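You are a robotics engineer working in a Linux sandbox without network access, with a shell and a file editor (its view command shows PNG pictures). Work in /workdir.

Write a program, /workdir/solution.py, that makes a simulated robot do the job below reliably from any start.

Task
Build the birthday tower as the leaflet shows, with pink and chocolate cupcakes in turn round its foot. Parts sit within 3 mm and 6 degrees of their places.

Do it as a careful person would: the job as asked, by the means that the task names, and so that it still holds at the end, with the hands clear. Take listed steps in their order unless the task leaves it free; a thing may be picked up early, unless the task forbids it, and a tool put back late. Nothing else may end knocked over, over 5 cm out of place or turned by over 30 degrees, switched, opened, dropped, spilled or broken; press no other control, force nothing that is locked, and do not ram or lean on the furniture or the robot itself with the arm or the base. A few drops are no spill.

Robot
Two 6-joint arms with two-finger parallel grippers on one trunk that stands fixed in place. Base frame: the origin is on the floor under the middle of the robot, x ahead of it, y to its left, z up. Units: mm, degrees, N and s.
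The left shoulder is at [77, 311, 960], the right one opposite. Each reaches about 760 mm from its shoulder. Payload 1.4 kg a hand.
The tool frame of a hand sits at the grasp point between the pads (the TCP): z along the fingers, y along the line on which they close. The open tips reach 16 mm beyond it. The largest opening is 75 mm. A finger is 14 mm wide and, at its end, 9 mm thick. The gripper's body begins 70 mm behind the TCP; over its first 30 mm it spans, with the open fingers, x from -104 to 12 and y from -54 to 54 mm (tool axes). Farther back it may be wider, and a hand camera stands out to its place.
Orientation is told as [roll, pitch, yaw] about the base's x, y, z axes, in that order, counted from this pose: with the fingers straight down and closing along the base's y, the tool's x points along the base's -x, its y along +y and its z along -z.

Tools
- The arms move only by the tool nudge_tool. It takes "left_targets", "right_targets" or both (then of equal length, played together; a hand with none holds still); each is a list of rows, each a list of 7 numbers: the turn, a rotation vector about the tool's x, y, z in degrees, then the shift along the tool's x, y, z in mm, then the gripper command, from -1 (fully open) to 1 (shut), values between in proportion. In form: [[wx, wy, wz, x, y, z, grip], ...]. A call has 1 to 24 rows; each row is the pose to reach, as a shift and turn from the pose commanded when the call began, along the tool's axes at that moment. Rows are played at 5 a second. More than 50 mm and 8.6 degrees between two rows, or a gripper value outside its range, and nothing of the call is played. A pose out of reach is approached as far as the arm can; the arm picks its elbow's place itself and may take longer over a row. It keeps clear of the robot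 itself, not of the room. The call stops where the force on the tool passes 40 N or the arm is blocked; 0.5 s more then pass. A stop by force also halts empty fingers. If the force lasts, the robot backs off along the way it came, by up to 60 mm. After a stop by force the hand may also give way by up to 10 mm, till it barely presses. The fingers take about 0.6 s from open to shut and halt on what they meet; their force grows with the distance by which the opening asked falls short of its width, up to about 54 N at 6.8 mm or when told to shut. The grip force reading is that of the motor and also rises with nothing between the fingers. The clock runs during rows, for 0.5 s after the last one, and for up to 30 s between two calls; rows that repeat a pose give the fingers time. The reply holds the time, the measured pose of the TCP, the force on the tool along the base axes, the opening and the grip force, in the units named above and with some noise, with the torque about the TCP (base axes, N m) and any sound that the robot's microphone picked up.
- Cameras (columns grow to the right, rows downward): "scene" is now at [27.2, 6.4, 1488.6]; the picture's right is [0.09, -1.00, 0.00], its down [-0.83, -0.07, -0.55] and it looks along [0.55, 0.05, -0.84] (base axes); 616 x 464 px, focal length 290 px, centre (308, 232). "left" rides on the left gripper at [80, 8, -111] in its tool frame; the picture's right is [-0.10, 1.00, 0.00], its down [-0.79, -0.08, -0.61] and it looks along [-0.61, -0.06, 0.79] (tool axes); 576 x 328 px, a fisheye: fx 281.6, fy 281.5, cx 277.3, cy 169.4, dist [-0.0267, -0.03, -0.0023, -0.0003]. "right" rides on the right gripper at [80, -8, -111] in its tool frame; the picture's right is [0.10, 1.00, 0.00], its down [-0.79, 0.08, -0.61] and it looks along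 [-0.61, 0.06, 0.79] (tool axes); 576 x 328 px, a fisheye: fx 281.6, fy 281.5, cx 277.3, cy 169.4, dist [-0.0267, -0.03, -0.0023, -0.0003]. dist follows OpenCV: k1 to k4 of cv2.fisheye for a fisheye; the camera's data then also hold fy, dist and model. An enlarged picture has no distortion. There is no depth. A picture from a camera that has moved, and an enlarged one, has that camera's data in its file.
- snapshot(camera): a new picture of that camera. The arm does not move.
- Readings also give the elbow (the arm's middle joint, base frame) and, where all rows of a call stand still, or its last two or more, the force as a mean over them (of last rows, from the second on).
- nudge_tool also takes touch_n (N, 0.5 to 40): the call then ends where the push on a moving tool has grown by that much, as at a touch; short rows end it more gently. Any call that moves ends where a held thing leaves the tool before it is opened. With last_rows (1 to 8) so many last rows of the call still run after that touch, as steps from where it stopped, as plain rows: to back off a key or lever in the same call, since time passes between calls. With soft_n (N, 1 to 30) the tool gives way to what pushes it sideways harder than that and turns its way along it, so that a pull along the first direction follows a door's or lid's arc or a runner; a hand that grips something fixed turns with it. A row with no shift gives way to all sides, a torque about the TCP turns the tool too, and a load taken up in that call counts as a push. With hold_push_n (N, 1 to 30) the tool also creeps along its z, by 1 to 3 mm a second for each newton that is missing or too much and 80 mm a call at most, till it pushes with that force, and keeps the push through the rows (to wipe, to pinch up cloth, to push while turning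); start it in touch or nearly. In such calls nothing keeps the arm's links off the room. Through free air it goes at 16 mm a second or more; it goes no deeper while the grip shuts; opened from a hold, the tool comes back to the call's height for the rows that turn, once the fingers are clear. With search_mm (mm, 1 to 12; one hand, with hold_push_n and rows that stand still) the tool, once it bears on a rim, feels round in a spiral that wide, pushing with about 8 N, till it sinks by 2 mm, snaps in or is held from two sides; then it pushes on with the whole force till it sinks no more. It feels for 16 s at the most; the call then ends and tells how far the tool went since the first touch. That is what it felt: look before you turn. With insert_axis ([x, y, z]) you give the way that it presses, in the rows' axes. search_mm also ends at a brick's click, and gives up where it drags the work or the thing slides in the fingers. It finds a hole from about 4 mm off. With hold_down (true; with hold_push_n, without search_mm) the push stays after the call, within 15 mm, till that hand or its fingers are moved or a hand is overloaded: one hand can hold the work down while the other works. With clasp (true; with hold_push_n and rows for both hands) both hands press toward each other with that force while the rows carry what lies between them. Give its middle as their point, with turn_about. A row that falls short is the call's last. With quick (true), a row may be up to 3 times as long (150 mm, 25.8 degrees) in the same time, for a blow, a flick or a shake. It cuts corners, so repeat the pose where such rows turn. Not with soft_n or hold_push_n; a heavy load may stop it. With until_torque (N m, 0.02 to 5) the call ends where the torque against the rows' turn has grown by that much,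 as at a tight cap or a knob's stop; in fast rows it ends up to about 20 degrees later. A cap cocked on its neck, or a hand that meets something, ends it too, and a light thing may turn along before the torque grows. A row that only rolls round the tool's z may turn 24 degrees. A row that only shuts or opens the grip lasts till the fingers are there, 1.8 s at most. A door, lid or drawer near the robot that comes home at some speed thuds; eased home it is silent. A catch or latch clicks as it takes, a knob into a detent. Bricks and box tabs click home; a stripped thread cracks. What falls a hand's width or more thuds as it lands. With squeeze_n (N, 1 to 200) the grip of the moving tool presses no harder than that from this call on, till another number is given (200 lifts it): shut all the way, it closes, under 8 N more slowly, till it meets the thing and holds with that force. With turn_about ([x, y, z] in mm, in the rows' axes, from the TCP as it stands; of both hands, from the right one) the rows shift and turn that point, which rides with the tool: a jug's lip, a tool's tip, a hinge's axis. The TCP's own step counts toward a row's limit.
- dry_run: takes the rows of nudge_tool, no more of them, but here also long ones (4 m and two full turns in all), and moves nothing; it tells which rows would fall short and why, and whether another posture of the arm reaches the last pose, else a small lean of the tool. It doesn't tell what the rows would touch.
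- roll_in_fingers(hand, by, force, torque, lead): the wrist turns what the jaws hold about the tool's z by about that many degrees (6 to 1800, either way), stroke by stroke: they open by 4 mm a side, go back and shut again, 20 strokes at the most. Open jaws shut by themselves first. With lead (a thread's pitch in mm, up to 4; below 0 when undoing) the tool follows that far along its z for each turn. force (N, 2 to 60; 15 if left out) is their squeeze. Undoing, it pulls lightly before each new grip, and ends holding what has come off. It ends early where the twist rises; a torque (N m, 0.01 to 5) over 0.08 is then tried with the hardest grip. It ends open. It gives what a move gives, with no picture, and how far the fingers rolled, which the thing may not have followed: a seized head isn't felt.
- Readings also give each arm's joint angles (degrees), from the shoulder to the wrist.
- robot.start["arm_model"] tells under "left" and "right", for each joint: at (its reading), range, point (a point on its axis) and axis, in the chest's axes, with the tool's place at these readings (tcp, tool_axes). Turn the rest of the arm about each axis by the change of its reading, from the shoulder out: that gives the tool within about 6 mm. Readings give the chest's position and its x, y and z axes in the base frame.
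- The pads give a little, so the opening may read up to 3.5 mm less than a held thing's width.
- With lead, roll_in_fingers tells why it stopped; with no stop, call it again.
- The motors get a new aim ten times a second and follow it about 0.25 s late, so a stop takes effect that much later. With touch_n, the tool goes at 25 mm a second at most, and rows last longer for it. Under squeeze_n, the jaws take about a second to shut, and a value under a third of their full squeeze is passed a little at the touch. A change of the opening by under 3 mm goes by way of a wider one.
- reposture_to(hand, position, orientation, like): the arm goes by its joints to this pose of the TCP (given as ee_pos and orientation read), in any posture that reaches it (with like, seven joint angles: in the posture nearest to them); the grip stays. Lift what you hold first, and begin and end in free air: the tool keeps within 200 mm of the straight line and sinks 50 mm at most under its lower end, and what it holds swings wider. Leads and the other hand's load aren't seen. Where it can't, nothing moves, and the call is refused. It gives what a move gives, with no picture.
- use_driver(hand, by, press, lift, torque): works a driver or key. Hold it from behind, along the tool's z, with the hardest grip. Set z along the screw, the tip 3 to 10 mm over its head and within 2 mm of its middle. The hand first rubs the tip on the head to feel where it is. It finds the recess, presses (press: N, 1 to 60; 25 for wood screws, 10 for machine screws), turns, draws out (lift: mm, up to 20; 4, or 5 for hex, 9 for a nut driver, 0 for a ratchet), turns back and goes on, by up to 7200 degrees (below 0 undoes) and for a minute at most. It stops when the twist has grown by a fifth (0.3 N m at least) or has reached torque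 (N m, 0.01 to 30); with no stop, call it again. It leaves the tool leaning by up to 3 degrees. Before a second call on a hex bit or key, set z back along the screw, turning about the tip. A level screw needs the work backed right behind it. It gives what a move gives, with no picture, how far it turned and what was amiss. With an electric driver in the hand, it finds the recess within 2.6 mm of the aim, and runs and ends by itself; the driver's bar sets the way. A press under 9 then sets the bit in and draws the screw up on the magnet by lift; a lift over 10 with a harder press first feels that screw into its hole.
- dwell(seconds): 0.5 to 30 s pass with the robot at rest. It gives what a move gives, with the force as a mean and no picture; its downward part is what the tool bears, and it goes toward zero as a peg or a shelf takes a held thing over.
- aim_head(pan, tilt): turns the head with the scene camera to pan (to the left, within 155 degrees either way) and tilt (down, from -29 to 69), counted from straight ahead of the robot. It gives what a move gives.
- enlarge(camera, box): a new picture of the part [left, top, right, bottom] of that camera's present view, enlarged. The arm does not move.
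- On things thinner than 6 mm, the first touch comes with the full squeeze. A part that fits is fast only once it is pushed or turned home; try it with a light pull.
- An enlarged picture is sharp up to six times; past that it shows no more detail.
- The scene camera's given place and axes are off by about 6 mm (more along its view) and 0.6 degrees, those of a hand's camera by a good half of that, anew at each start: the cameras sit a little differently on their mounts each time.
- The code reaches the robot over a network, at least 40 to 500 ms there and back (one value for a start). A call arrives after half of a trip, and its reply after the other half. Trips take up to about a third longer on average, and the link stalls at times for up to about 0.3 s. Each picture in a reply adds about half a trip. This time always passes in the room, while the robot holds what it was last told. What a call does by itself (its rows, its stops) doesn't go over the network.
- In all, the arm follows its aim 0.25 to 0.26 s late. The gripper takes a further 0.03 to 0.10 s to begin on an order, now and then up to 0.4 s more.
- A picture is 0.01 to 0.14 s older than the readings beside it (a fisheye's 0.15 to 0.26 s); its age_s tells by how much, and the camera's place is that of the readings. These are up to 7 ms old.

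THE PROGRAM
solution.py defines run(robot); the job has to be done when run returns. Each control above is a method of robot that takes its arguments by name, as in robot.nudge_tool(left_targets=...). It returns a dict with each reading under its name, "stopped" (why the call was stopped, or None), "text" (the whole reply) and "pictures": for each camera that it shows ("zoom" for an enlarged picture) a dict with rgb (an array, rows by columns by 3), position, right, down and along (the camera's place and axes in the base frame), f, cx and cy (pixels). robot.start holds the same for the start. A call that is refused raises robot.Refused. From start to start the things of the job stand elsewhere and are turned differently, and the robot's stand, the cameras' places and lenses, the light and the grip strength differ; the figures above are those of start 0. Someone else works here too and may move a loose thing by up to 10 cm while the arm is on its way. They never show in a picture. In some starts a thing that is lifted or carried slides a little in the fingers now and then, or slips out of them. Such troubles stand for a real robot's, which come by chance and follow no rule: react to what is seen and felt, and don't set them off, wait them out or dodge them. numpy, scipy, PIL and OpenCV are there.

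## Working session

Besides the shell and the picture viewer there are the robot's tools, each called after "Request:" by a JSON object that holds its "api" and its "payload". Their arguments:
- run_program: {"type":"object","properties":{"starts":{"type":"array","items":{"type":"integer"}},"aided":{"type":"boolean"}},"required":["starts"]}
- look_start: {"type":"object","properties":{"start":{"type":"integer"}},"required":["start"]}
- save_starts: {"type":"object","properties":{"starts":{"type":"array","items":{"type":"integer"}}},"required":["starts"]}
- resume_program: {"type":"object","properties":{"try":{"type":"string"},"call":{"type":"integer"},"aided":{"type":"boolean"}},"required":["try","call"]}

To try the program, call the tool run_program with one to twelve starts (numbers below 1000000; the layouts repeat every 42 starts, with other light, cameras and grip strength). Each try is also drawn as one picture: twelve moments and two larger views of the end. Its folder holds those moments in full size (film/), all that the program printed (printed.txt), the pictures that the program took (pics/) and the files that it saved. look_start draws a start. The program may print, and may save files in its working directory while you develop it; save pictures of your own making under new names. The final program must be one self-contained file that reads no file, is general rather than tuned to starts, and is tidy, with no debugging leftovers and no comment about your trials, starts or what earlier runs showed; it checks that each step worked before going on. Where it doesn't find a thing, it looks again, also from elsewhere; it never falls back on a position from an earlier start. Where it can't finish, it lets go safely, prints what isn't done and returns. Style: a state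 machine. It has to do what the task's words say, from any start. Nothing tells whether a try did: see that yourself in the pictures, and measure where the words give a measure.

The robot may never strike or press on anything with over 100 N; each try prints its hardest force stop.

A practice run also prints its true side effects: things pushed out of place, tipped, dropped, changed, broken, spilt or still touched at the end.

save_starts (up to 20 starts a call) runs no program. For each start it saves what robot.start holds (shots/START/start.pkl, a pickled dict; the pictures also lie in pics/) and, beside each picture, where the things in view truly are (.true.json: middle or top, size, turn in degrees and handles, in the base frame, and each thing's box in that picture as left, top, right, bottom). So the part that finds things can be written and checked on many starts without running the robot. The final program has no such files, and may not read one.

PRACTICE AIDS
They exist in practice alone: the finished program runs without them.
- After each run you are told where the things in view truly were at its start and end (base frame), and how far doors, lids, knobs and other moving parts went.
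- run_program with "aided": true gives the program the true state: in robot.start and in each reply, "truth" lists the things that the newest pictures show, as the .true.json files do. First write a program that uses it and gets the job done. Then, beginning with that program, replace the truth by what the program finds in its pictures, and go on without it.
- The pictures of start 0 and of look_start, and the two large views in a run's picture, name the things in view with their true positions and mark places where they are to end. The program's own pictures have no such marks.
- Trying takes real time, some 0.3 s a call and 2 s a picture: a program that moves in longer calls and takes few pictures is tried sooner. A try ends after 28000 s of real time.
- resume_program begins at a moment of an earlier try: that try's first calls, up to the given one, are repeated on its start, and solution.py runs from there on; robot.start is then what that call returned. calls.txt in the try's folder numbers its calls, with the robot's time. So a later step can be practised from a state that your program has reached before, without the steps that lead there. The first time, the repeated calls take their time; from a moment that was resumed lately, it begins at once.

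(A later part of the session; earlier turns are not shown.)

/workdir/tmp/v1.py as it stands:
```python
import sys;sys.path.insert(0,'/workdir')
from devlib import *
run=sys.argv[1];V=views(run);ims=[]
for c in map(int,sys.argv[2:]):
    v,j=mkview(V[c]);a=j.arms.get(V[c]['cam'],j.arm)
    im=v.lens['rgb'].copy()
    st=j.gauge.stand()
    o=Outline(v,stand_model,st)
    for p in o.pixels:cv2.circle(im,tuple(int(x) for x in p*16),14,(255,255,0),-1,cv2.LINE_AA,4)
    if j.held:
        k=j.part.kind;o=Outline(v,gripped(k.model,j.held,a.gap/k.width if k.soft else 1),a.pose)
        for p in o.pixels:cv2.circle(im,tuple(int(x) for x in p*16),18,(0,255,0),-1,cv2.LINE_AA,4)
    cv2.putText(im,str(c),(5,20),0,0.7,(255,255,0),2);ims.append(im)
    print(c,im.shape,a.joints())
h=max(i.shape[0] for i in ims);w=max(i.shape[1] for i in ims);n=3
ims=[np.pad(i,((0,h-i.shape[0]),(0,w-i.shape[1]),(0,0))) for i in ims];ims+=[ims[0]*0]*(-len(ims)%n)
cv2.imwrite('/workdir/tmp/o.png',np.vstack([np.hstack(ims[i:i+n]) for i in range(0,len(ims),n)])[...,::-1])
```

Request:
{"api": "run_program", "payload": {"starts": [20,21,22,23,24,25,26,27,28,29]}}

```text
start 20: the program ran to its end; ended at 888 s after 528 calls; force stops 0; side effects: none; picture: runs/052_start20/film.png
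truly, at the start (base frame, mm): blue tower stand middle [501.0, -114.0, 759.0], turned -95.0 degrees; pink cupcake middle [425.0, 239.0, 769.0], turned -34.0 degrees; chocolate cupcake middle [435.0, 150.0, 769.0], turned -35.0 degrees; pink cupcake middle [509.0, 137.0, 769.0], turned 102.0 degrees; chocolate cupcake middle [522.0, 241.0, 769.0], turned 137.0 degrees; pink cupcake middle [598.0, 236.0, 769.0], turned -176.0 degrees; chocolate cupcake middle [592.0, 158.0, 769.0], turned -129.0 degrees; pink cupcake middle [674.0, 230.0, 769.0], turned -82.0 degrees; chocolate cupcake middle [668.0, 152.0, 769.0], turned -35.0 degrees; gold pillar middle [493.0, -328.0, 809.0], turned -94.0 degrees; striped candle middle [443.0, -325.0, 786.0], turned -94.0 degrees; gold pillar middle [490.0, -376.0, 809.0], turned -94.0 degrees; striped candle middle [440.0, -373.0, 786.0], turned -94.0 degrees; gold pillar middle [487.0, -424.0, 809.0], turned -94.0 degrees; striped candle middle [437.0, -421.0, 786.0], turned -94.0 degrees; gold pillar middle [484.0, -472.0, 809.0], turned -94.0 degrees
truly, at the end (base frame, mm): blue tower stand middle [487.0, -68.0, 759.0], turned -54.0 degrees; pink cupcake middle [406.0, -125.0, 787.0], turned -49.0 degrees; chocolate cupcake middle [582.0, -84.0, 787.0], turned 154.0 degrees; pink cupcake middle [429.0, 11.0, 787.0], turned 140.0 degrees; chocolate cupcake middle [469.0, -165.0, 787.0], turned -137.0 degrees; pink cupcake middle [544.0, -148.0, 787.0], turned -24.0 degrees; chocolate cupcake middle [390.0, -53.0, 787.0], turned -128.0 degrees; chocolate cupcake middle [503.0, 30.0, 787.0], turned -88.0 degrees; gold pillar middle [494.0, -23.0, 809.0], turned 33.0 degrees; striped candle middle [460.0, -63.0, 948.0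], turned -61.0 degrees; gold pillar middle [531.0, -75.0, 809.0], turned 44.0 degrees; striped candle middle [484.0, -95.0, 948.0], turned -33.0 degrees; gold pillar middle [442.0, -61.0, 809.0], turned 39.0 degrees; striped candle middle [492.0, -40.0, 948.0], turned -36.0 degrees; gold pillar middle [480.0, -113.0, 809.0], turned 0.0 degrees; striped candle middle [515.0, -73.0, 948.0], turned -45.0 degrees
The tower is built.

start 21: the program ran to its end; ended at 1011 s after 498 calls; force stops 0; side effects: tw cupcake5 broken; picture: runs/052_start21/film.png
truly, at the start (base frame, mm): blue tower stand middle [453.0, 103.0, 759.0], turned -179.0 degrees; pink cupcake middle [363.0, 434.0, 769.0], turned -3.0 degrees; chocolate cupcake middle [352.0, 338.0, 769.0], turned -12.0 degrees; pink cupcake middle [435.0, 352.0, 769.0], turned 91.0 degrees; chocolate cupcake middle [439.0, 430.0, 769.0], turned 138.0 degrees; pink cupcake middle [515.0, 426.0, 769.0], turned -175.0 degrees; chocolate cupcake middle [511.0, 348.0, 769.0], turned -128.0 degrees; pink cupcake middle [586.0, 431.0, 769.0], turned 127.0 degrees; chocolate cupcake middle [587.0, 344.0, 769.0], turned -34.0 degrees; gold pillar middle [350.0, -93.0, 809.0], turned -91.0 degrees; striped candle middle [300.0, -91.0, 786.0], turned -91.0 degrees; gold pillar middle [349.0, -141.0, 809.0], turned -91.0 degrees; striped candle middle [299.0, -139.0, 786.0], turned -91.0 degrees; gold pillar middle [348.0, -189.0, 809.0], turned -91.0 degrees; striped candle middle [298.0, -187.0, 786.0], turned -91.0 degrees; gold pillar middle [346.0, -237.0, 809.0], turned -91.0 degrees
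truly, at the end (base frame, mm): blue tower stand middle [454.0, 50.0, 759.0], turned -77.0 degrees; pink cupcake middle [475.0, -47.0, 787.0], turned 17.0 degrees; chocolate cupcake middle [507.0, 133.0, 787.0], turned -137.0 degrees; pink cupcake middle [358.0, 26.0, 787.0], turned -150.0 degrees; chocolate cupcake middle [537.0, -4.0, 787.0], turned -96.0 degrees; pink cupcake middle [551.0, 71.0, 787.0], turned 10.0 degrees; chocolate cupcake middle [403.0, -32.0, 787.0], turned -77.0 degrees; pink cupcake middle [433.0, 146.0, 787.0], turned -30.0 degrees; chocolate cupcake middle [369.0, 103.0, 787.0], turned -74.0 degrees; gold pillar middle [492.0, 25.0, 809.0], turned 31.0 degrees; striped candle middle [470.0, 74.0, 948.0], turned -111.0 degrees; gold pillar middle [430.0, 11.0, 809.0], turned 2.0 degrees; striped candle middle [479.0, 35.0, 948.0], turned -115.0 degrees; gold pillar middle [478.0, 89.0, 809.0], turned -8.0 degrees; striped candle middle [440.0, 26.0, 948.0], turned -97.0 degrees; gold pillar middle [415.0, 74.0, 809.0], turned 35.0 degrees
The tower is built.

start 22: the program ran to its end; ended at 943 s after 482 calls; force stops 0; side effects: none; picture: runs/052_start22/film.png
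truly, at the start (base frame, mm): blue tower stand middle [566.0, 43.0, 759.0], turned 84.0 degrees; pink cupcake middle [485.0, 342.0, 769.0], turned 5.0 degrees; chocolate cupcake middle [492.0, 264.0, 769.0], turned 52.0 degrees; pink cupcake middle [568.0, 271.0, 769.0], turned 99.0 degrees; chocolate cupcake middle [561.0, 349.0, 769.0], turned 146.0 degrees; pink cupcake middle [636.0, 355.0, 769.0], turned -167.0 degrees; chocolate cupcake middle [643.0, 278.0, 769.0], turned -120.0 degrees; pink cupcake middle [712.0, 362.0, 769.0], turned -73.0 degrees; chocolate cupcake middle [739.0, 291.0, 769.0], turned -122.0 degrees; gold pillar middle [498.0, -175.0, 809.0], turned -86.0 degrees; striped candle middle [448.0, -178.0, 786.0], turned -86.0 degrees; gold pillar middle [501.0, -222.0, 809.0], turned -86.0 degrees; striped candle middle [452.0, -226.0, 786.0], turned -86.0 degrees; gold pillar middle [505.0, -270.0, 809.0], turned -86.0 degrees; striped candle middle [455.0, -274.0, 786.0], turned -86.0 degrees; gold pillar middle [508.0, -318.0, 809.0], turned -86.0 degrees
truly, at the end (base frame, mm): blue tower stand middle [550.0, 36.0, 759.0], turned 42.0 degrees; pink cupcake middle [484.0, 109.0, 787.0], turned -55.0 degrees; chocolate cupcake middle [547.0, -62.0, 787.0], turned 143.0 degrees; pink cupcake middle [624.0, 102.0, 787.0], turned -39.0 degrees; chocolate cupcake middle [649.0, 31.0, 787.0], turned -39.0 degrees; pink cupcake middle [618.0, -36.0, 787.0], turned 31.0 degrees; chocolate cupcake middle [554.0, 134.0, 787.0], turned 157.0 degrees; pink cupcake middle [479.0, -32.0, 787.0], turned 1.0 degrees; chocolate cupcake middle [739.0, 291.0, 769.0], turned -122.0 degrees; gold pillar middle [505.0, 38.0, 809.0], turned -112.0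 degrees; striped candle middle [447.0, -178.0, 786.0], turned -86.0 degrees; gold pillar middle [552.0, 81.0, 809.0], turned -143.0 degrees; striped candle middle [451.0, -226.0, 786.0], turned -86.0 degrees; gold pillar middle [549.0, -10.0, 809.0], turned -128.0 degrees; striped candle middle [454.0, -274.0, 786.0], turned -86.0 degrees; gold pillar middle [596.0, 33.0, 809.0], turned -110.0 degrees
Setback: the left arm was held up: out of reach.
Setback: no grip on a chocolate cupcake has room.
Setback: no grip on a chocolate cupcake has room.
Setback: no grip on a chocolate cupcake has room.
Setback: no grip on a chocolate cupcake has room.
Setback: no grip on a chocolate cupcake has room.
Setback: no grip on a chocolate cupcake has room.
Not done: 1 of 4 (chocolate cupcake) not in place.
Not done: 1 of 1 (cake) not in place.
Not done: 4 of 4 (candle) not in place.

start 23: the program ran to its end; ended at 898 s after 517 calls; force stops 0; side effects: none; picture: runs/052_start23/film.png
truly, at the start (base frame, mm): blue tower stand middle [417.0, -33.0, 759.0], turned -89.0 degrees; pink cupcake middle [309.0, 299.0, 769.0], turned 1.0 degrees; chocolate cupcake middle [311.0, 195.0, 769.0], turned -125.0 degrees; pink cupcake middle [387.0, 223.0, 769.0], turned 95.0 degrees; chocolate cupcake middle [385.0, 301.0, 769.0], turned 142.0 degrees; pink cupcake middle [461.0, 303.0, 769.0], turned -171.0 degrees; chocolate cupcake middle [463.0, 225.0, 769.0], turned -124.0 degrees; pink cupcake middle [537.0, 304.0, 769.0], turned -77.0 degrees; chocolate cupcake middle [539.0, 226.0, 769.0], turned -30.0 degrees; gold pillar middle [377.0, -264.0, 809.0], turned -84.0 degrees; striped candle middle [327.0, -268.0, 786.0], turned -84.0 degrees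; gold pillar middle [381.0, -311.0, 809.0], turned -84.0 degrees; striped candle middle [331.0, -316.0, 786.0], turned -84.0 degrees; gold pillar middle [386.0, -359.0, 809.0], turned -84.0 degrees; striped candle middle [336.0, -364.0, 786.0], turned -84.0 degrees; gold pillar middle [390.0, -407.0, 809.0], turned -84.0 degrees
truly, at the end (base frame, mm): blue tower stand middle [431.0, -15.0, 759.0], turned -44.0 degrees; pink cupcake middle [363.0, -85.0, 787.0], turned -85.0 degrees; chocolate cupcake middle [529.0, -15.0, 787.0], turned 76.0 degrees; pink cupcake middle [359.0, 53.0, 787.0], turned 126.0 degrees; chocolate cupcake middle [432.0, -114.0, 787.0], turned -124.0 degrees; pink cupcake middle [503.0, -84.0, 787.0], turned -13.0 degrees; chocolate cupcake middle [332.0, -16.0, 787.0], turned -109.0 degrees; pink cupcake middle [500.0, 54.0, 787.0], turned 34.0 degrees; chocolate cupcake middle [429.0, 82.0, 787.0], turned -112.0 degrees; gold pillar middle [430.0, 30.0, 809.0], turned 53.0 degrees; striped candle middle [460.0, -13.0, 948.0], turned -60.0 degrees; gold pillar middle [476.0, -14.0, 809.0], turned 48.0 degrees; striped candle middle [430.0, 14.0, 948.0], turned -52.0 degrees; gold pillar middle [386.0, -17.0, 809.0], turned 57.0 degrees; striped candle middle [433.0, -42.0, 948.0], turned -40.0 degrees; gold pillar middle [432.0, -60.0, 809.0], turned 22.0 degrees
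The tower is built.

start 24: the program ran to its end; ended at 993 s after 519 calls; force stops 0; side effects: none; picture: runs/052_start24/film.png
truly, at the start (base frame, mm): blue tower stand middle [605.0, -77.0, 759.0], turned -87.0 degrees; pink cupcake middle [492.0, 250.0, 769.0], turned -10.0 degrees; chocolate cupcake middle [479.0, 173.0, 769.0], turned 37.0 degrees; pink cupcake middle [553.0, 160.0, 769.0], turned 84.0 degrees; chocolate cupcake middle [567.0, 236.0, 769.0], turned 131.0 degrees; pink cupcake middle [642.0, 223.0, 769.0], turned 178.0 degrees; chocolate cupcake middle [628.0, 146.0, 769.0], turned -135.0 degrees; pink cupcake middle [717.0, 209.0, 769.0], turned -88.0 degrees; chocolate cupcake middle [718.0, 131.0, 769.0], turned 21.0 degrees; gold pillar middle [504.0, -311.0, 809.0], turned -100.0 degrees; striped candle middle [455.0, -303.0, 786.0], turned -100.0 degrees; gold pillar middle [496.0, -359.0, 809.0], turned -100.0 degrees; striped candle middle [447.0, -350.0, 786.0], turned -100.0 degrees; gold pillar middle [488.0, -406.0, 809.0], turned -100.0 degrees; striped candle middle [438.0, -397.0, 786.0], turned -100.0 degrees; gold pillar middle [480.0, -453.0, 809.0], turned -100.0 degrees
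truly, at the end (base frame, mm): blue tower stand middle [510.0, -75.0, 759.0], turned -6.0 degrees; pink cupcake middle [498.0, -172.0, 787.0], turned 19.0 degrees; chocolate cupcake middle [587.0, -15.0, 787.0], turned -89.0 degrees; pink cupcake middle [413.0, -64.0, 787.0], turned 157.0 degrees; chocolate cupcake middle [570.0, -152.0, 787.0], turned -93.0 degrees; pink cupcake middle [608.0, -87.0, 787.0], turned 23.0 degrees; chocolate cupcake middle [434.0, -135.0, 787.0], turned -82.0 degrees; pink cupcake middle [521.0, 21.0, 787.0], turned 114.0 degrees; chocolate cupcake middle [450.0, 2.0, 787.0], turned -3.0 degrees; gold pillar middle [538.0, -110.0, 809.0], turned 8.0 degrees; striped candle middle [489.0, -92.0, 948.0], turned -75.0 degrees; gold pillar middle [475.0, -103.0, 809.0], turned -38.0 degrees; striped candle middle [493.0, -53.0, 948.0], turned -67.0 degrees; gold pillar middle [545.0, -47.0, 809.0], turned -45.0 degrees; striped candle middle [528.0, -96.0, 948.0], turned -56.0 degrees; gold pillar middle [482.0, -39.0, 809.0], turned -19.0 degrees
The tower is built.

start 25: the program ran to its end; ended at 844 s after 483 calls; force stops 0; side effects: none; picture: runs/052_start25/film.png
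truly, at the start (base frame, mm): blue tower stand middle [523.0, 106.0, 759.0], turned -96.0 degrees; pink cupcake middle [376.0, 442.0, 769.0], turned 5.0 degrees; chocolate cupcake middle [365.0, 361.0, 769.0], turned 28.0 degrees; pink cupcake middle [458.0, 371.0, 769.0], turned 99.0 degrees; chocolate cupcake middle [452.0, 448.0, 769.0], turned 146.0 degrees; pink cupcake middle [528.0, 455.0, 769.0], turned -167.0 degrees; chocolate cupcake middle [551.0, 379.0, 769.0], turned -121.0 degrees; pink cupcake middle [599.0, 481.0, 769.0], turned 140.0 degrees; chocolate cupcake middle [630.0, 361.0, 769.0], turned -25.0 degrees; gold pillar middle [404.0, -97.0, 809.0], turned -93.0 degrees; striped candle middle [354.0, -95.0, 786.0], turned -93.0 degrees; gold pillar middle [401.0, -145.0, 809.0], turned -93.0 degrees; striped candle middle [351.0, -143.0, 786.0], turned -93.0 degrees; gold pillar middle [399.0, -193.0, 809.0], turned -93.0 degrees; striped candle middle [349.0, -191.0, 786.0], turned -93.0 degrees; gold pillar middle [397.0, -241.0, 809.0], turned -93.0 degrees
truly, at the end (base frame, mm): blue tower stand middle [452.0, 92.0, 759.0], turned -114.0 degrees; pink cupcake middle [362.0, 133.0, 787.0], turned -75.0 degrees; chocolate cupcake middle [489.0, 1.0, 787.0], turned 125.0 degrees; pink cupcake middle [492.0, 182.0, 787.0], turned -86.0 degrees; chocolate cupcake middle [545.0, 128.0, 787.0], turned -30.0 degrees; pink cupcake middle [543.0, 54.0, 787.0], turned 27.0 degrees; chocolate cupcake middle [416.0, 185.0, 787.0], turned 157.0 degrees; pink cupcake middle [413.0, 2.0, 787.0], turned -140.0 degrees; chocolate cupcake middle [360.0, 55.0, 787.0], turned -14.0 degrees; gold pillar middle [410.0, 76.0, 809.0], turned -102.0 degrees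; striped candle middle [427.0, 83.0, 948.0], turned -82.0 degrees; gold pillar middle [469.0, 50.0, 809.0], turned -142.0 degrees; striped candle middle [463.0, 67.0, 948.0], turned -78.0 degrees; gold pillar middle [436.0, 134.0, 809.0], turned -120.0 degrees; striped candle middle [442.0, 119.0, 948.0], turned -71.0 degrees; gold pillar middle [494.0, 109.0, 809.0], turned -91.0 degrees
The tower is built.

start 26: the program ran to its end; ended at 918 s after 488 calls; force stops 0; side effects: none; picture: runs/052_start26/film.png
truly, at the start (base frame, mm): blue tower stand middle [366.0, -90.0, 759.0], turned 9.0 degrees; pink cupcake middle [326.0, 211.0, 769.0], turned 3.0 degrees; chocolate cupcake middle [331.0, 133.0, 769.0], turned 50.0 degrees; pink cupcake middle [407.0, 137.0, 769.0], turned 97.0 degrees; chocolate cupcake middle [400.0, 240.0, 769.0], turned 71.0 degrees; pink cupcake middle [478.0, 220.0, 769.0], turned -169.0 degrees; chocolate cupcake middle [483.0, 142.0, 769.0], turned -122.0 degrees; pink cupcake middle [573.0, 240.0, 769.0], turned 164.0 degrees; chocolate cupcake middle [559.0, 146.0, 769.0], turned -28.0 degrees; gold pillar middle [351.0, -342.0, 809.0], turned -86.0 degrees; striped candle middle [301.0, -345.0, 786.0], turned -86.0 degrees; gold pillar middle [354.0, -390.0, 809.0], turned -86.0 degrees; striped candle middle [304.0, -393.0, 786.0], turned -86.0 degrees; gold pillar middle [357.0, -438.0, 809.0], turned -86.0 degrees; striped candle middle [307.0, -441.0, 786.0], turned -86.0 degrees; gold pillar middle [360.0, -486.0, 809.0], turned -86.0 degrees
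truly, at the end (base frame, mm): blue tower stand middle [472.0, -55.0, 759.0], turned -57.0 degrees; pink cupcake middle [555.0, 1.0, 787.0], turned -16.0 degrees; chocolate cupcake middle [454.0, -151.0, 787.0], turned 159.0 degrees; pink cupcake middle [419.0, 28.0, 787.0], turned 4.0 degrees; chocolate cupcake middle [567.0, -76.0, 787.0], turned -107.0 degrees; pink cupcake middle [527.0, -137.0, 787.0], turned -37.0 degrees; chocolate cupcake middle [492.0, 43.0, 787.0], turned 154.0 degrees; pink cupcake middle [391.0, -110.0, 787.0], turned -98.0 degrees; chocolate cupcake middle [376.0, -34.0, 787.0], turned -26.0 degrees; gold pillar middle [517.0, -64.0, 809.0], turned -64.0 degrees; striped candle middle [468.0, -83.0, 948.0], turned -13.0 degrees; gold pillar middle [463.0, -99.0, 809.0], turned -70.0 degrees; striped candle middle [446.0, -49.0, 948.0], turned -17.0 degrees; gold pillar middle [482.0, -11.0, 809.0], turned -58.0 degrees; striped candle middle [480.0, -28.0, 948.0], turned 2.0 degrees; gold pillar middle [428.0, -46.0, 809.0], turned -85.0 degrees
The tower is built.

start 27: the program ran to its end; ended at 872 s after 494 calls; force stops 0; side effects: none; picture: runs/052_start27/film.png
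truly, at the start (base frame, mm): blue tower stand middle [455.0, -40.0, 759.0], turned 169.0 degrees; pink cupcake middle [449.0, 290.0, 769.0], turned -2.0 degrees; chocolate cupcake middle [446.0, 212.0, 769.0], turned 45.0 degrees; pink cupcake middle [522.0, 209.0, 769.0], turned 92.0 degrees; chocolate cupcake middle [525.0, 287.0, 769.0], turned 139.0 degrees; pink cupcake middle [601.0, 285.0, 769.0], turned -174.0 degrees; chocolate cupcake middle [598.0, 207.0, 769.0], turned -127.0 degrees; pink cupcake middle [688.0, 289.0, 769.0], turned 0.0 degrees; chocolate cupcake middle [674.0, 204.0, 769.0], turned -33.0 degrees; gold pillar middle [489.0, -257.0, 809.0], turned -111.0 degrees; striped candle middle [442.0, -240.0, 786.0], turned -111.0 degrees; gold pillar middle [472.0, -302.0, 809.0], turned -111.0 degrees; striped candle middle [425.0, -285.0, 786.0], turned -111.0 degrees; gold pillar middle [455.0, -347.0, 809.0], turned -111.0 degrees; striped candle middle [409.0, -330.0, 786.0], turned -111.0 degrees; gold pillar middle [439.0, -392.0, 809.0], turned -111.0 degrees
truly, at the end (base frame, mm): blue tower stand middle [464.0, 9.0, 759.0], turned 149.0 degrees; pink cupcake middle [381.0, 60.0, 787.0], turned -37.0 degrees; chocolate cupcake middle [490.0, -86.0, 787.0], turned 157.0 degrees; pink cupcake middle [516.0, 92.0, 787.0], turned -132.0 degrees; pink cupcake middle [550.0, -40.0, 787.0], turned 53.0 degrees; chocolate cupcake middle [442.0, 105.0, 787.0], turned 165.0 degrees; pink cupcake middle [415.0, -76.0, 787.0], turned 136.0 degrees; chocolate cupcake middle [370.0, -16.0, 787.0], turned -32.0 degrees; gold pillar middle [421.0, -2.0, 809.0], turned -100.0 degrees; striped candle middle [438.0, 3.0, 948.0], turned -79.0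 degrees; gold pillar middle [476.0, -35.0, 809.0], turned -131.0 degrees; striped candle middle [472.0, -17.0, 948.0], turned -74.0 degrees; gold pillar middle [454.0, 53.0, 809.0], turned -124.0 degrees; striped candle middle [458.0, 37.0, 948.0], turned -70.0 degrees; gold pillar middle [509.0, 20.0, 809.0], turned -127.0 degrees; striped candle middle [493.0, 17.0, 948.0], turned -67.0 degrees
The tower is built.

start 28: the program ran to its end; ended at 931 s after 473 calls; force stops 0; side effects: none; picture: runs/052_start28/film.png
truly, at the start (base frame, mm): blue tower stand middle [422.0, -3.0, 759.0], turned -102.0 degrees; pink cupcake middle [326.0, 372.0, 769.0], turned -43.0 degrees; chocolate cupcake middle [303.0, 252.0, 769.0], turned -39.0 degrees; pink cupcake middle [404.0, 256.0, 769.0], turned 85.0 degrees; chocolate cupcake middle [416.0, 333.0, 769.0], turned 132.0 degrees; pink cupcake middle [491.0, 321.0, 769.0], turned 179.0 degrees; chocolate cupcake middle [479.0, 244.0, 769.0], turned -134.0 degrees; pink cupcake middle [566.0, 309.0, 769.0], turned -87.0 degrees; chocolate cupcake middle [554.0, 232.0, 769.0], turned -40.0 degrees; gold pillar middle [357.0, -213.0, 809.0], turned -89.0 degrees; striped candle middle [307.0, -214.0, 786.0], turned -89.0 degrees; gold pillar middle [358.0, -261.0, 809.0], turned -89.0 degrees; striped candle middle [308.0, -262.0, 786.0], turned -89.0 degrees; gold pillar middle [359.0, -309.0, 809.0], turned -89.0 degrees; striped candle middle [309.0, -310.0, 786.0], turned -89.0 degrees; gold pillar middle [360.0, -357.0, 809.0], turned -89.0 degrees
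truly, at the end (base frame, mm): blue tower stand middle [442.0, 1.0, 759.0], turned -123.0 degrees; pink cupcake middle [362.0, 54.0, 787.0], turned 151.0 degrees; chocolate cupcake middle [462.0, -95.0, 787.0], turned 98.0 degrees; pink cupcake middle [497.0, 84.0, 787.0], turned -88.0 degrees; chocolate cupcake middle [538.0, 22.0, 787.0], turned -43.0 degrees; pink cupcake middle [525.0, -52.0, 787.0], turned 83.0 degrees; chocolate cupcake middle [423.0, 97.0, 787.0], turned 154.0 degrees; pink cupcake middle [389.0, -82.0, 787.0], turned 85.0 degrees; chocolate cupcake middle [346.0, -16.0, 787.0], turned -23.0 degrees; gold pillar middle [398.0, -8.0, 809.0], turned -85.0 degrees; striped candle middle [416.0, -4.0, 948.0], turned -85.0 degrees; gold pillar middle [451.0, -43.0, 809.0], turned -137.0 degrees; striped candle middle [449.0, -25.0, 948.0], turned -90.0 degrees; gold pillar middle [433.0, 46.0, 809.0], turned -122.0 degrees; striped candle middle [437.0, 30.0, 948.0], turned -84.0 degrees; gold pillar middle [487.0, 11.0, 809.0], turned -130.0 degrees
The tower is built.

start 29: the program ran to its end; ended at 900 s after 486 calls; force stops 0; side effects: none; picture: runs/052_start29/film.png
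truly, at the start (base frame, mm): blue tower stand middle [525.0, 121.0, 759.0], turned -94.0 degrees; pink cupcake middle [417.0, 430.0, 769.0], turned 7.0 degrees; chocolate cupcake middle [408.0, 352.0, 769.0], turned 17.0 degrees; pink cupcake middle [502.0, 361.0, 769.0], turned 101.0 degrees; chocolate cupcake middle [493.0, 439.0, 769.0], turned 148.0 degrees; pink cupcake middle [568.0, 448.0, 769.0], turned -165.0 degrees; chocolate cupcake middle [578.0, 370.0, 769.0], turned -118.0 degrees; pink cupcake middle [644.0, 457.0, 769.0], turned -71.0 degrees; chocolate cupcake middle [653.0, 380.0, 769.0], turned -24.0 degrees; gold pillar middle [501.0, -82.0, 809.0], turned -92.0 degrees; striped candle middle [451.0, -80.0, 786.0], turned -92.0 degrees; gold pillar middle [499.0, -130.0, 809.0], turned -92.0 degrees; striped candle middle [449.0, -128.0, 786.0], turned -92.0 degrees; gold pillar middle [498.0, -178.0, 809.0], turned -92.0 degrees; striped candle middle [448.0, -176.0, 786.0], turned -92.0 degrees; gold pillar middle [497.0, -226.0, 809.0], turned -92.0 degrees
truly, at the end (base frame, mm): blue tower stand middle [503.0, 110.0, 759.0], turned -108.0 degrees; pink cupcake middle [409.0, 142.0, 787.0], turned -43.0 degrees; chocolate cupcake middle [549.0, 23.0, 787.0], turned 130.0 degrees; pink cupcake middle [535.0, 203.0, 787.0], turned -72.0 degrees; chocolate cupcake middle [592.0, 156.0, 787.0], turned -22.0 degrees; pink cupcake middle [597.0, 81.0, 787.0], turned 30.0 degrees; chocolate cupcake middle [459.0, 199.0, 787.0], turned 169.0 degrees; pink cupcake middle [473.0, 16.0, 787.0], turned 16.0 degrees; chocolate cupcake middle [416.0, 65.0, 787.0], turned -28.0 degrees; gold pillar middle [463.0, 90.0, 809.0], turned -92.0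 degrees; striped candle middle [479.0, 99.0, 948.0], turned -76.0 degrees; gold pillar middle [483.0, 151.0, 809.0], turned -85.0 degrees; striped candle middle [517.0, 86.0, 948.0], turned -77.0 degrees; gold pillar middle [524.0, 70.0, 809.0], turned -86.0 degrees; striped candle middle [491.0, 137.0, 948.0], turned -64.0 degrees; gold pillar middle [544.0, 131.0, 809.0], turned -76.0 degrees
The tower is built.
```

```bash
cd /workdir; grep -n "plan \|gap \|placed\|insert \[" runs/052_start21/notes.txt | cut -c1-150 | sed -n 17,60p; grep -n -B12 -A45 "trouble" runs/052_start22/notes.txt | cut -c1-260 | grep -v "seated\|survey [pc]"
```

```text
113:130 275 placed 0.93 [ 0.71  1.15 -0.44 -0.4   0.2  -6.33]
127:139 284 plan pink cupcake [359.43 435.59 744.  ] 2 6.92 35.0
131:146 315 gap 40.8 [-0.    0.36  0.39  0.24 -0.19 -0.07]
140:152 329 insert [-0.53 -1.27 -0.04] [0.43 0.1  0.11]
143:157 334 placed 0.84 [ 0.37 -1.43 -0.68  0.47  0.99  0.07]
145:157 334 plan pink cupcake [431.9  353.35 744.  ] 1 6.97 20.0
149:165 351 gap 39.4 [ 1.16 -0.04 -0.36 -0.04 -0.39  0.19]
158:170 362 insert [-0.3  -0.35  0.94] [-0.08 -0.3  -0.12]
161:175 367 placed 0.84 [ 0.44  1.18  0.53  0.43  0.55 -0.  ]
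167:181 381 ring gap 48.6
175:192 405 ring gap 48.3
179:198 417 plan pink cupcake [512.75 427.07 744.  ] 3 6.96 35.0
183:204 433 gap 39.5 [-0.92 -0.5   0.01  0.14 -0.02  0.19]
192:213 451 insert [0.5  0.3  0.18] [-0.09  0.24 -0.1 ]
195:218 456 placed 0.84 [ 0.64  0.51  0.31 -0.19  0.02 -0.01]
201:224 468 ring gap 48.6
205:229 476 plan pink cupcake [584.2  432.45 744.  ] 0 6.92 35.0
209:236 493 gap 39.4 [ 0.45  0.05 -0.78 -0.14  0.    0.22]
219:246 514 insert [-0.6  -1.23 -0.29] [ 0.12  0.06 -0.  ]
222:251 520 placed 0.76 [ 0.6  -1.72  0.95 -0.31 -0.26  0.14]
244:266 556 ring gap 48.8
248:271 565 plan chocolate cupcake [349.43 338.98 744.  ] 3 6.7 25.0
252:277 581 gap 38.1 [-3.86 -0.2  -0.42 -0.22  0.38 -0.15]
261:284 596 insert [-0.64 -0.19  1.09] [ 0.14  0.06 -0.21]
264:289 602 placed 0.98 [ 0.55  0.13  0.33 -0.06  0.01  0.01]
270:295 616 ring gap 48.7
274:301 628 plan chocolate cupcake [436.58 431.77 744.  ] 2 6.7 25.0
278:307 644 gap 40.5 [-0.72 -0.89 -0.1   0.12  0.16 -0.37]
287:315 661 insert [-0.46 -0.16  0.03] [0.01 0.2  0.04]
290:320 666 placed 0.93 [ 1.38  0.28 -0.7   0.56 -0.08 -0.02]
296:326 681 ring gap 48.9
300:332 693 plan chocolate cupcake [508.64 349.66 744.  ] 1 6.7 25.0
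304:341 713 gap 39.0 [-1.55 -0.1  -0.8  -0.01  0.12 -0.09]
314:349 731 insert [ 0.31 -0.22  2.01] [ 0.02  0.26 -0.13]
317:354 736 placed 0.39 [ 0.75  0.52 -0.71  1.08  0.4   1.96]
324:360 751 ring gap 48.6
328:365 760 plan chocolate cupcake [584.72 345.82 744.  ] 0 6.7 25.0
332:371 775 gap 39.5 [-2.49  0.01  0.27  0.19  0.54  0.07]
341:381 795 insert [-0.04  0.11  0.22] [0.1  0.17 0.2 ]
344:386 800 placed 0.91 [ 0.24  0.   -0.01 -0.12 -0.04  0.  ]
366:394 807 plan cake [ 508.28 -167.47  785.  ] 0 5.2 0.0
379:405 845 insert [ 0.12 -0.14  1.9 ] [-0.35  0.39 -0.12]
381:409 849 placed 0.95 [ 0.68  0.07  0.67 -0.05 -0.26  0.04]
398:418 858 plan candle [297.73 -91.12 762.  ] 3 8.0 35.0
137-153 296 in hand [-0.04 -0.21 -0.12  0.6   1.05  0.01]
138-153 296 stand left 0.88 [ 0.64 -0.47 -0.27 -0.05 -0.22  0.05]
139-153 296 seat [-3.35  1.77 16.85] 1.3
140-154 298   settle 0 [-0.23  0.03 -0.89] [-0.23  0.03 -0.89] [-0.24 -0.16  0.31]
141-155 300 insert [ 1.1  -0.2  -0.38] [ 0.08  0.26 -0.02]
142-156 300 grip (0.9047619047619048, -0.4615716780784851) (0.9459459459459459, -0.21096082351857603)
143-156 300 STATE release
144-160 304 placed 0.89 [-0.08  0.03 -0.01 -0.42 -0.2   0.04]
145-160 304 STATE choose
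146-160 304 STATE turn
147-160 304 turn [ 0. 98.  0.] 108.52 [537.93  10.75 762.  ] (0, 30) 4.86
148-163 311 stand left 0.89 [-10.71  -0.77  -9.35   0.29   2.    -0.25]
149:169 323 trouble out of reach [-19.51  -1.62 -41.73   2.12   4.29  -1.11] 5 [ 12.88  71.92  37.38  69.42  58.82 -81.21]
150-169 323 SETBACK the left arm was held up: out of reach
151-169 323 STATE recover
152:170 324 trouble out of reach [-14.91  -1.82 -42.73   2.14   3.    -1.16] 2 [ 12.87  72.23  36.6   71.12  58.5  -81.19]
153-171 326 STATE survey
154-180 334 survey stand 0.89 [ 0.09 -0.06  0.06 -0.05 -0.02 -0.07]
165-180 334 STATE choose
166-180 334 STATE turn
167-180 334 turn [ 0. 98.  0.] 108.52 [537.93  10.75 762.  ] (0, 30) 5.77
168-184 356 stand left 0.87 [ 5.31 -0.51  4.39 -0.25 -0.66  0.  ]
169-186 360   settle 1 [ 1.38 -0.32 -6.59] [0.04 0.21 0.74] [-0.18 -0.45  0.31]
170-187 361 ring gap 48.5
171-191 371 lag [ 0.38 -3.74  0.    0.    0.   -2.07]
172-193 373 stand left 0.83 [ 0.08 -2.11  1.21 -0.31 -0.07 -1.06]
173-193 373 STATE choose
174-193 373 plan pink cupcake [570.31 270.2  744.  ] 1 6.92 35.0
175-193 373 STATE fetch
176-196 380 part 0.64 [ 1.08 -0.84  0.72  0.02 -0.01 -0.04]
177-200 387   settle 3 [-1.17 -1.26 -1.09] [-0.92 -0.1  -1.12] [0.32 0.2  0.8 ]
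178-202 391 gap 39.6 [-1.56  0.   -1.49  0.38  0.34  0.71]
179-203 393 STATE carry
180-203 393 carry 8.0 0.8
181-204 399 STATE insert
182-205 399 held 0.8 [-0.3  -0.42  0.33 -0.22  1.13  0.19] 39.6
183-205 399 in hand [ 0.02 -0.4   0.05  0.29  1.13 -0.03]
184-205 399 stand left 0.87 [ 0.59  1.36  0.83  0.02 -0.1   0.16]
185-205 399 seat [ 0.35  1.99 16.66] 1.55
186-207 402   settle 1 [ 1.2   1.39 -0.74] [-0.19  0.13 -0.82] [-0.06  0.34 -0.28]
187-208 404 insert [-0.34 -1.06 -0.6 ] [ 0.35  0.32 -0.02]
188-209 404 grip (0.7894736842105263, -0.06213094728775559) (0.8157894736842105, 0.15499071082672344)
189-209 404 STATE release
190-213 408 placed 0.81 [-0.99 -0.91  0.49 -0.11 -0.42 -0.01]
191-213 408 STATE choose
192-213 408 plan pink cupcake [639.51 355.1  744.  ] 0 6.92 35.0
193-213 408 STATE fetch
194-216 415 part 0.79 [ 3.25 -1.99  1.58  0.02 -0.04 -0.04]
195-219 420   settle 2 [-0.63 -0.24 -1.64] [0.37 0.13 1.32] [-0.01 -0.36 -0.08]
196-221 424 gap 40.2 [ 0.18  0.11  0.76 -0.02 -0.31 -0.08]
197-222 426 STATE carry
```

```bash
cd /workdir; export OMP_NUM_THREADS=1; awk '$1>=332 && $1<=354' runs/052_start21/notes.txt | cut -c1-170; grep -n "plan choc\|SETBACK\|survey choc\|counter\|turn \[" runs/052_start22/notes.txt | cut -c1-200; python tmp/v1.py 052_start21 335 344 345 350 354 320
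```

```text
332 693 stand left 0.92 [-1.14 -2.38 -0.02  0.13 -0.02 -0.73]
332 693 STATE choose
332 693 plan chocolate cupcake [508.64 349.66 744.  ] 1 6.7 25.0
332 693 STATE fetch
335 701 part 0.88 [-0.79 -0.8   1.85  0.05 -0.03  3.84]
339 708   settle 3 [-1.19  0.12 -0.39] [-1.03 -0.05 -0.46] [-0.    0.04 -0.09]
341 713 gap 39.0 [-1.55 -0.1  -0.8  -0.01  0.12 -0.09]
342 716 STATE carry
342 716 carry 6.76 1.01
343 722 STATE insert
344 722 held 0.83 [ 2.38 -0.11  1.91 -0.48  0.81  0.23] 31.9
344 722 slid 1.0 [ 0.37 -0.19  6.43 -0.39  3.2   0.09]
344 722 in hand [-0.04  0.06 -4.37  0.06  1.23  0.18]
344 722 stand left 0.89 [ 0.82  0.22 -0.36 -0.07  0.15  0.01]
344 722 seat [ 0.5   0.95 10.63] 1.39
348 729   settle 3 [ 2.11 -0.86  0.62] [-0.07 -0.19  0.35] [-0.16  0.19  0.11]
349 731 insert [ 0.31 -0.22  2.01] [ 0.02  0.26 -0.13]
350 731 grip (0.9, -0.7632867616032399) (0.8529411764705882, -0.785316202706781)
350 731 STATE release
354 736 placed 0.39 [ 0.75  0.52 -0.71  1.08  0.4   1.96]
354 736 astray 0.64 [ 1.17 -2.44  2.57  3.48 -8.61 -0.59]
354 736 STATE choose
354 736 STATE turn
354 736 turn [69.3 69.3  0. ] 54.01 [460.17  63.38 762.  ] (0, 20) 6.34
8:10 3 survey chocolate cupcake 4 (1.0, [640.0, 291.0, 744.0]) (1.0, [736.0, 306.0, 744.0]) (1.0, [556.0, 361.0, 744.0]) (0.98, [488.0, 275.0, 744.0])
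9:10 3 counter [[990.0, 790.0, 1.0, 0.0, 300, 300, 0, 0, 900.0]]
32:44 81 survey chocolate cupcake 4 (1.0, [495.0, 263.0, 744.0]) (1.0, [647.0, 277.0, 744.0]) (1.0, [564.0, 348.0, 744.0]) (1.0, [743.0, 289.0, 744.0])
33:44 81 counter [[1000.0, 780.0, 1.0, 0.0, 300, 300, 0, 0, 900.0]]
36:44 81 turn [-98.   0.   0.] 0.0 [537.93  10.75 762.  ] (0, 10) 6.7
126:144 262 survey chocolate cupcake 4 (1.0, [495.0, 263.0, 744.0]) (1.0, [647.0, 277.0, 744.0]) (1.0, [564.0, 348.0, 744.0]) (1.0, [743.0, 290.0, 744.0])
147:160 304 turn [ 0. 98.  0.] 108.52 [537.93  10.75 762.  ] (0, 30) 4.86
150:169 323 SETBACK the left arm was held up: out of reach
164:180 334 survey chocolate cupcake 4 (1.0, [495.0, 264.0, 744.0]) (1.0, [647.0, 278.0, 744.0]) (1.0, [564.0, 349.0, 744.0]) (1.0, [742.0, 291.0, 744.0])
167:180 334 turn [ 0. 98.  0.] 108.52 [537.93  10.75 762.  ] (0, 30) 5.77
211:235 444 turn [69.3 69.3  0. ] 59.71 [537.93  10.75 762.  ] (0, 20) 6.34
219:246 462 turn [ 69.3 -69.3   0. ] 32.84 [537.93  10.75 762.  ] (0, 20) 6.34
258:285 525 survey chocolate cupcake 4 (1.0, [495.0, 264.0, 744.0]) (1.0, [647.0, 278.0, 744.0]) (1.0, [564.0, 349.0, 744.0]) (1.0, [743.0, 291.0, 744.0])
261:285 525 turn [ 69.3 -69.3   0. ] -41.19 [537.93  10.75 762.  ] (0, 20) 6.34
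268:298 562 plan chocolate cupcake [495.06 263.72 744.  ] 3 6.7 25.0
287:316 594 turn [69.3 69.3  0. ] -91.21 [537.93  10.75 762.  ] (0, 20) 6.34
294:329 619 plan chocolate cupcake [563.92 348.61 744.  ] 0 6.7 25.0
313:349 656 turn [-69.3  69.3   0. ] -93.76 [537.93  10.75 762.  ] (-10, 20) 6.34
320:363 682 plan chocolate cupcake [647.13 277.74 744.  ] 1 6.96 35.0
339:384 717 turn [-69.3 -69.3   0. ] -50.16 [537.93  10.75 762.  ] (-10, 30) 5.92
346:396 739 plan chocolate cupcake [742.81 290.62 744.  ] 2 -19.07 50.0
347:396 739 SETBACK no grip on a chocolate cupcake has room
366:406 750 survey chocolate cupcake 1 (1.0, [743.0, 291.0, 744.0])
368:406 750 plan chocolate cupcake [742.9  290.77 744.  ] 2 -19.2 50.0
369:406 750 SETBACK no grip on a chocolate cupcake has room
388:412 750 survey chocolate cupcake 1 (1.0, [743.0, 291.0, 744.0])
390:412 750 plan chocolate cupcake [742.9  290.76 744.  ] 2 -19.19 50.0
391:412 750 SETBACK no grip on a chocolate cupcake has room
410:418 750 survey chocolate cupcake 1 (1.0, [743.0, 291.0, 744.0])
413:420 786 survey chocolate cupcake 1
415:422 789 survey chocolate cupcake 1 (1.0, [741.0, 292.0, 744.0])
417:424 793 survey chocolate cupcake 1 (0.91, [738.0, 291.0, 744.0])
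419:428 804 survey chocolate cupcake 1
421:430 807 survey chocolate cupcake 1 (0.52, [656.0, -468.0, 744.0])
423:432 815 plan chocolate cupcake [ 656.3  -467.58  744.  ] 2 -301.16 50.0
424:432 815 SETBACK no grip on a chocolate cupcake has room
443:438 815 survey chocolate cupcake 1 (1.0, [743.0, 291.0, 744.0])
446:440 830 survey chocolate cupcake 1
448:442 833 survey chocolate cupcake 1 (0.98, [741.0, 291.0, 744.0])
450:444 837 survey chocolate cupcake 1 (0.98, [738.0, 291.0, 744.0])
452:448 848 survey chocolate cupcake 1
454:450 852 survey chocolate cupcake 1
456:452 856 survey chocolate cupcake 1
458:454 866 plan chocolate cupcake [ 634.   -439.69  757.44] 2 -473.68 75.0
459:454 866 SETBACK no grip on a chocolate cupcake has room
479:460 866 survey chocolate cupcake 1 (1.0, [743.0, 291.0, 744.0])
481:460 866 plan chocolate cupcake [ 653.5 -491.5  757. ] 2 -222.29 -35.0
482:460 866 SETBACK no grip on a chocolate cupcake has room
502:466 866 survey chocolate cupcake 1 (1.0, [743.0, 291.0, 744.0])
505:468 904 survey chocolate cupcake 1
507:470 907 survey chocolate cupcake 1 (0.98, [741.0, 291.0, 744.0])
509:472 913 survey chocolate cupcake 1 (0.98, [738.0, 292.0, 744.0])
511:476 925 survey chocolate cupcake 1
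513:478 928 survey chocolate cupcake 1
515:480 933 survey chocolate cupcake 1
335 (576, 576, 3) [ -5.72  29.92 107.28  18.25  91.7    3.83]
344 (576, 576, 3) [ 45.28  30.42 108.05  26.62 109.44  51.46]Traceback (most recent call last):
  File "/workdir/tmp/v1.py", line 5, in <module>
    v,j=mkview(V[c]);a=j.arms.get(V[c]['cam'],j.arm)
               ~^^^
KeyError: 345
```

```bash
cd /workdir; export OMP_NUM_THREADS=1; python tmp/v1.py 052_start22 160 163 184 193; sed -n 158,172p runs/052_start22/calls.txt; ls runs/052_start22/pics | head -30
```

```text
160 (576, 576, 3) [ 37.63  30.29 107.84   8.09 104.91  22.12]
163 (576, 576, 3) [ 10.64  66.39  38.29  70.36  60.3  -79.51]
184 (576, 576, 3) [ 10.39  66.06  39.05  70.08  60.19 -79.66]
193 (576, 576, 3) [ 46.26  45.19  76.69  42.86 114.68  57.34]
158 301.9 s nudge_tool
159 304.2 s nudge_tool
160 304.4 s enlarge
161 305.7 s nudge_tool
162 310.9 s nudge_tool
163 311.1 s enlarge
164 313.9 s nudge_tool
165 315.7 s nudge_tool
166 317.6 s nudge_tool
167 319.5 s nudge_tool
168 321.1 s nudge_tool
169 322.8 s nudge_tool
170 324.1 s nudge_tool
171 325.9 s nudge_tool
172 331.4 s nudge_tool
000_left.json
000_left.png
000_right.json
000_right.png
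000_scene.json
000_scene.png
004_scene.json
004_scene.png
005_zoom.json
005_zoom.png
006_zoom.json
006_zoom.png
007_zoom.json
007_zoom.png
008_zoom.json
008_zoom.png
009_zoom.json
009_zoom.png
010_zoom.json
010_zoom.png
013_zoom.json
013_zoom.png
014_zoom.json
014_zoom.png
016_zoom.json
016_zoom.png
019_zoom.json
019_zoom.png
021_zoom.json
021_zoom.png
```

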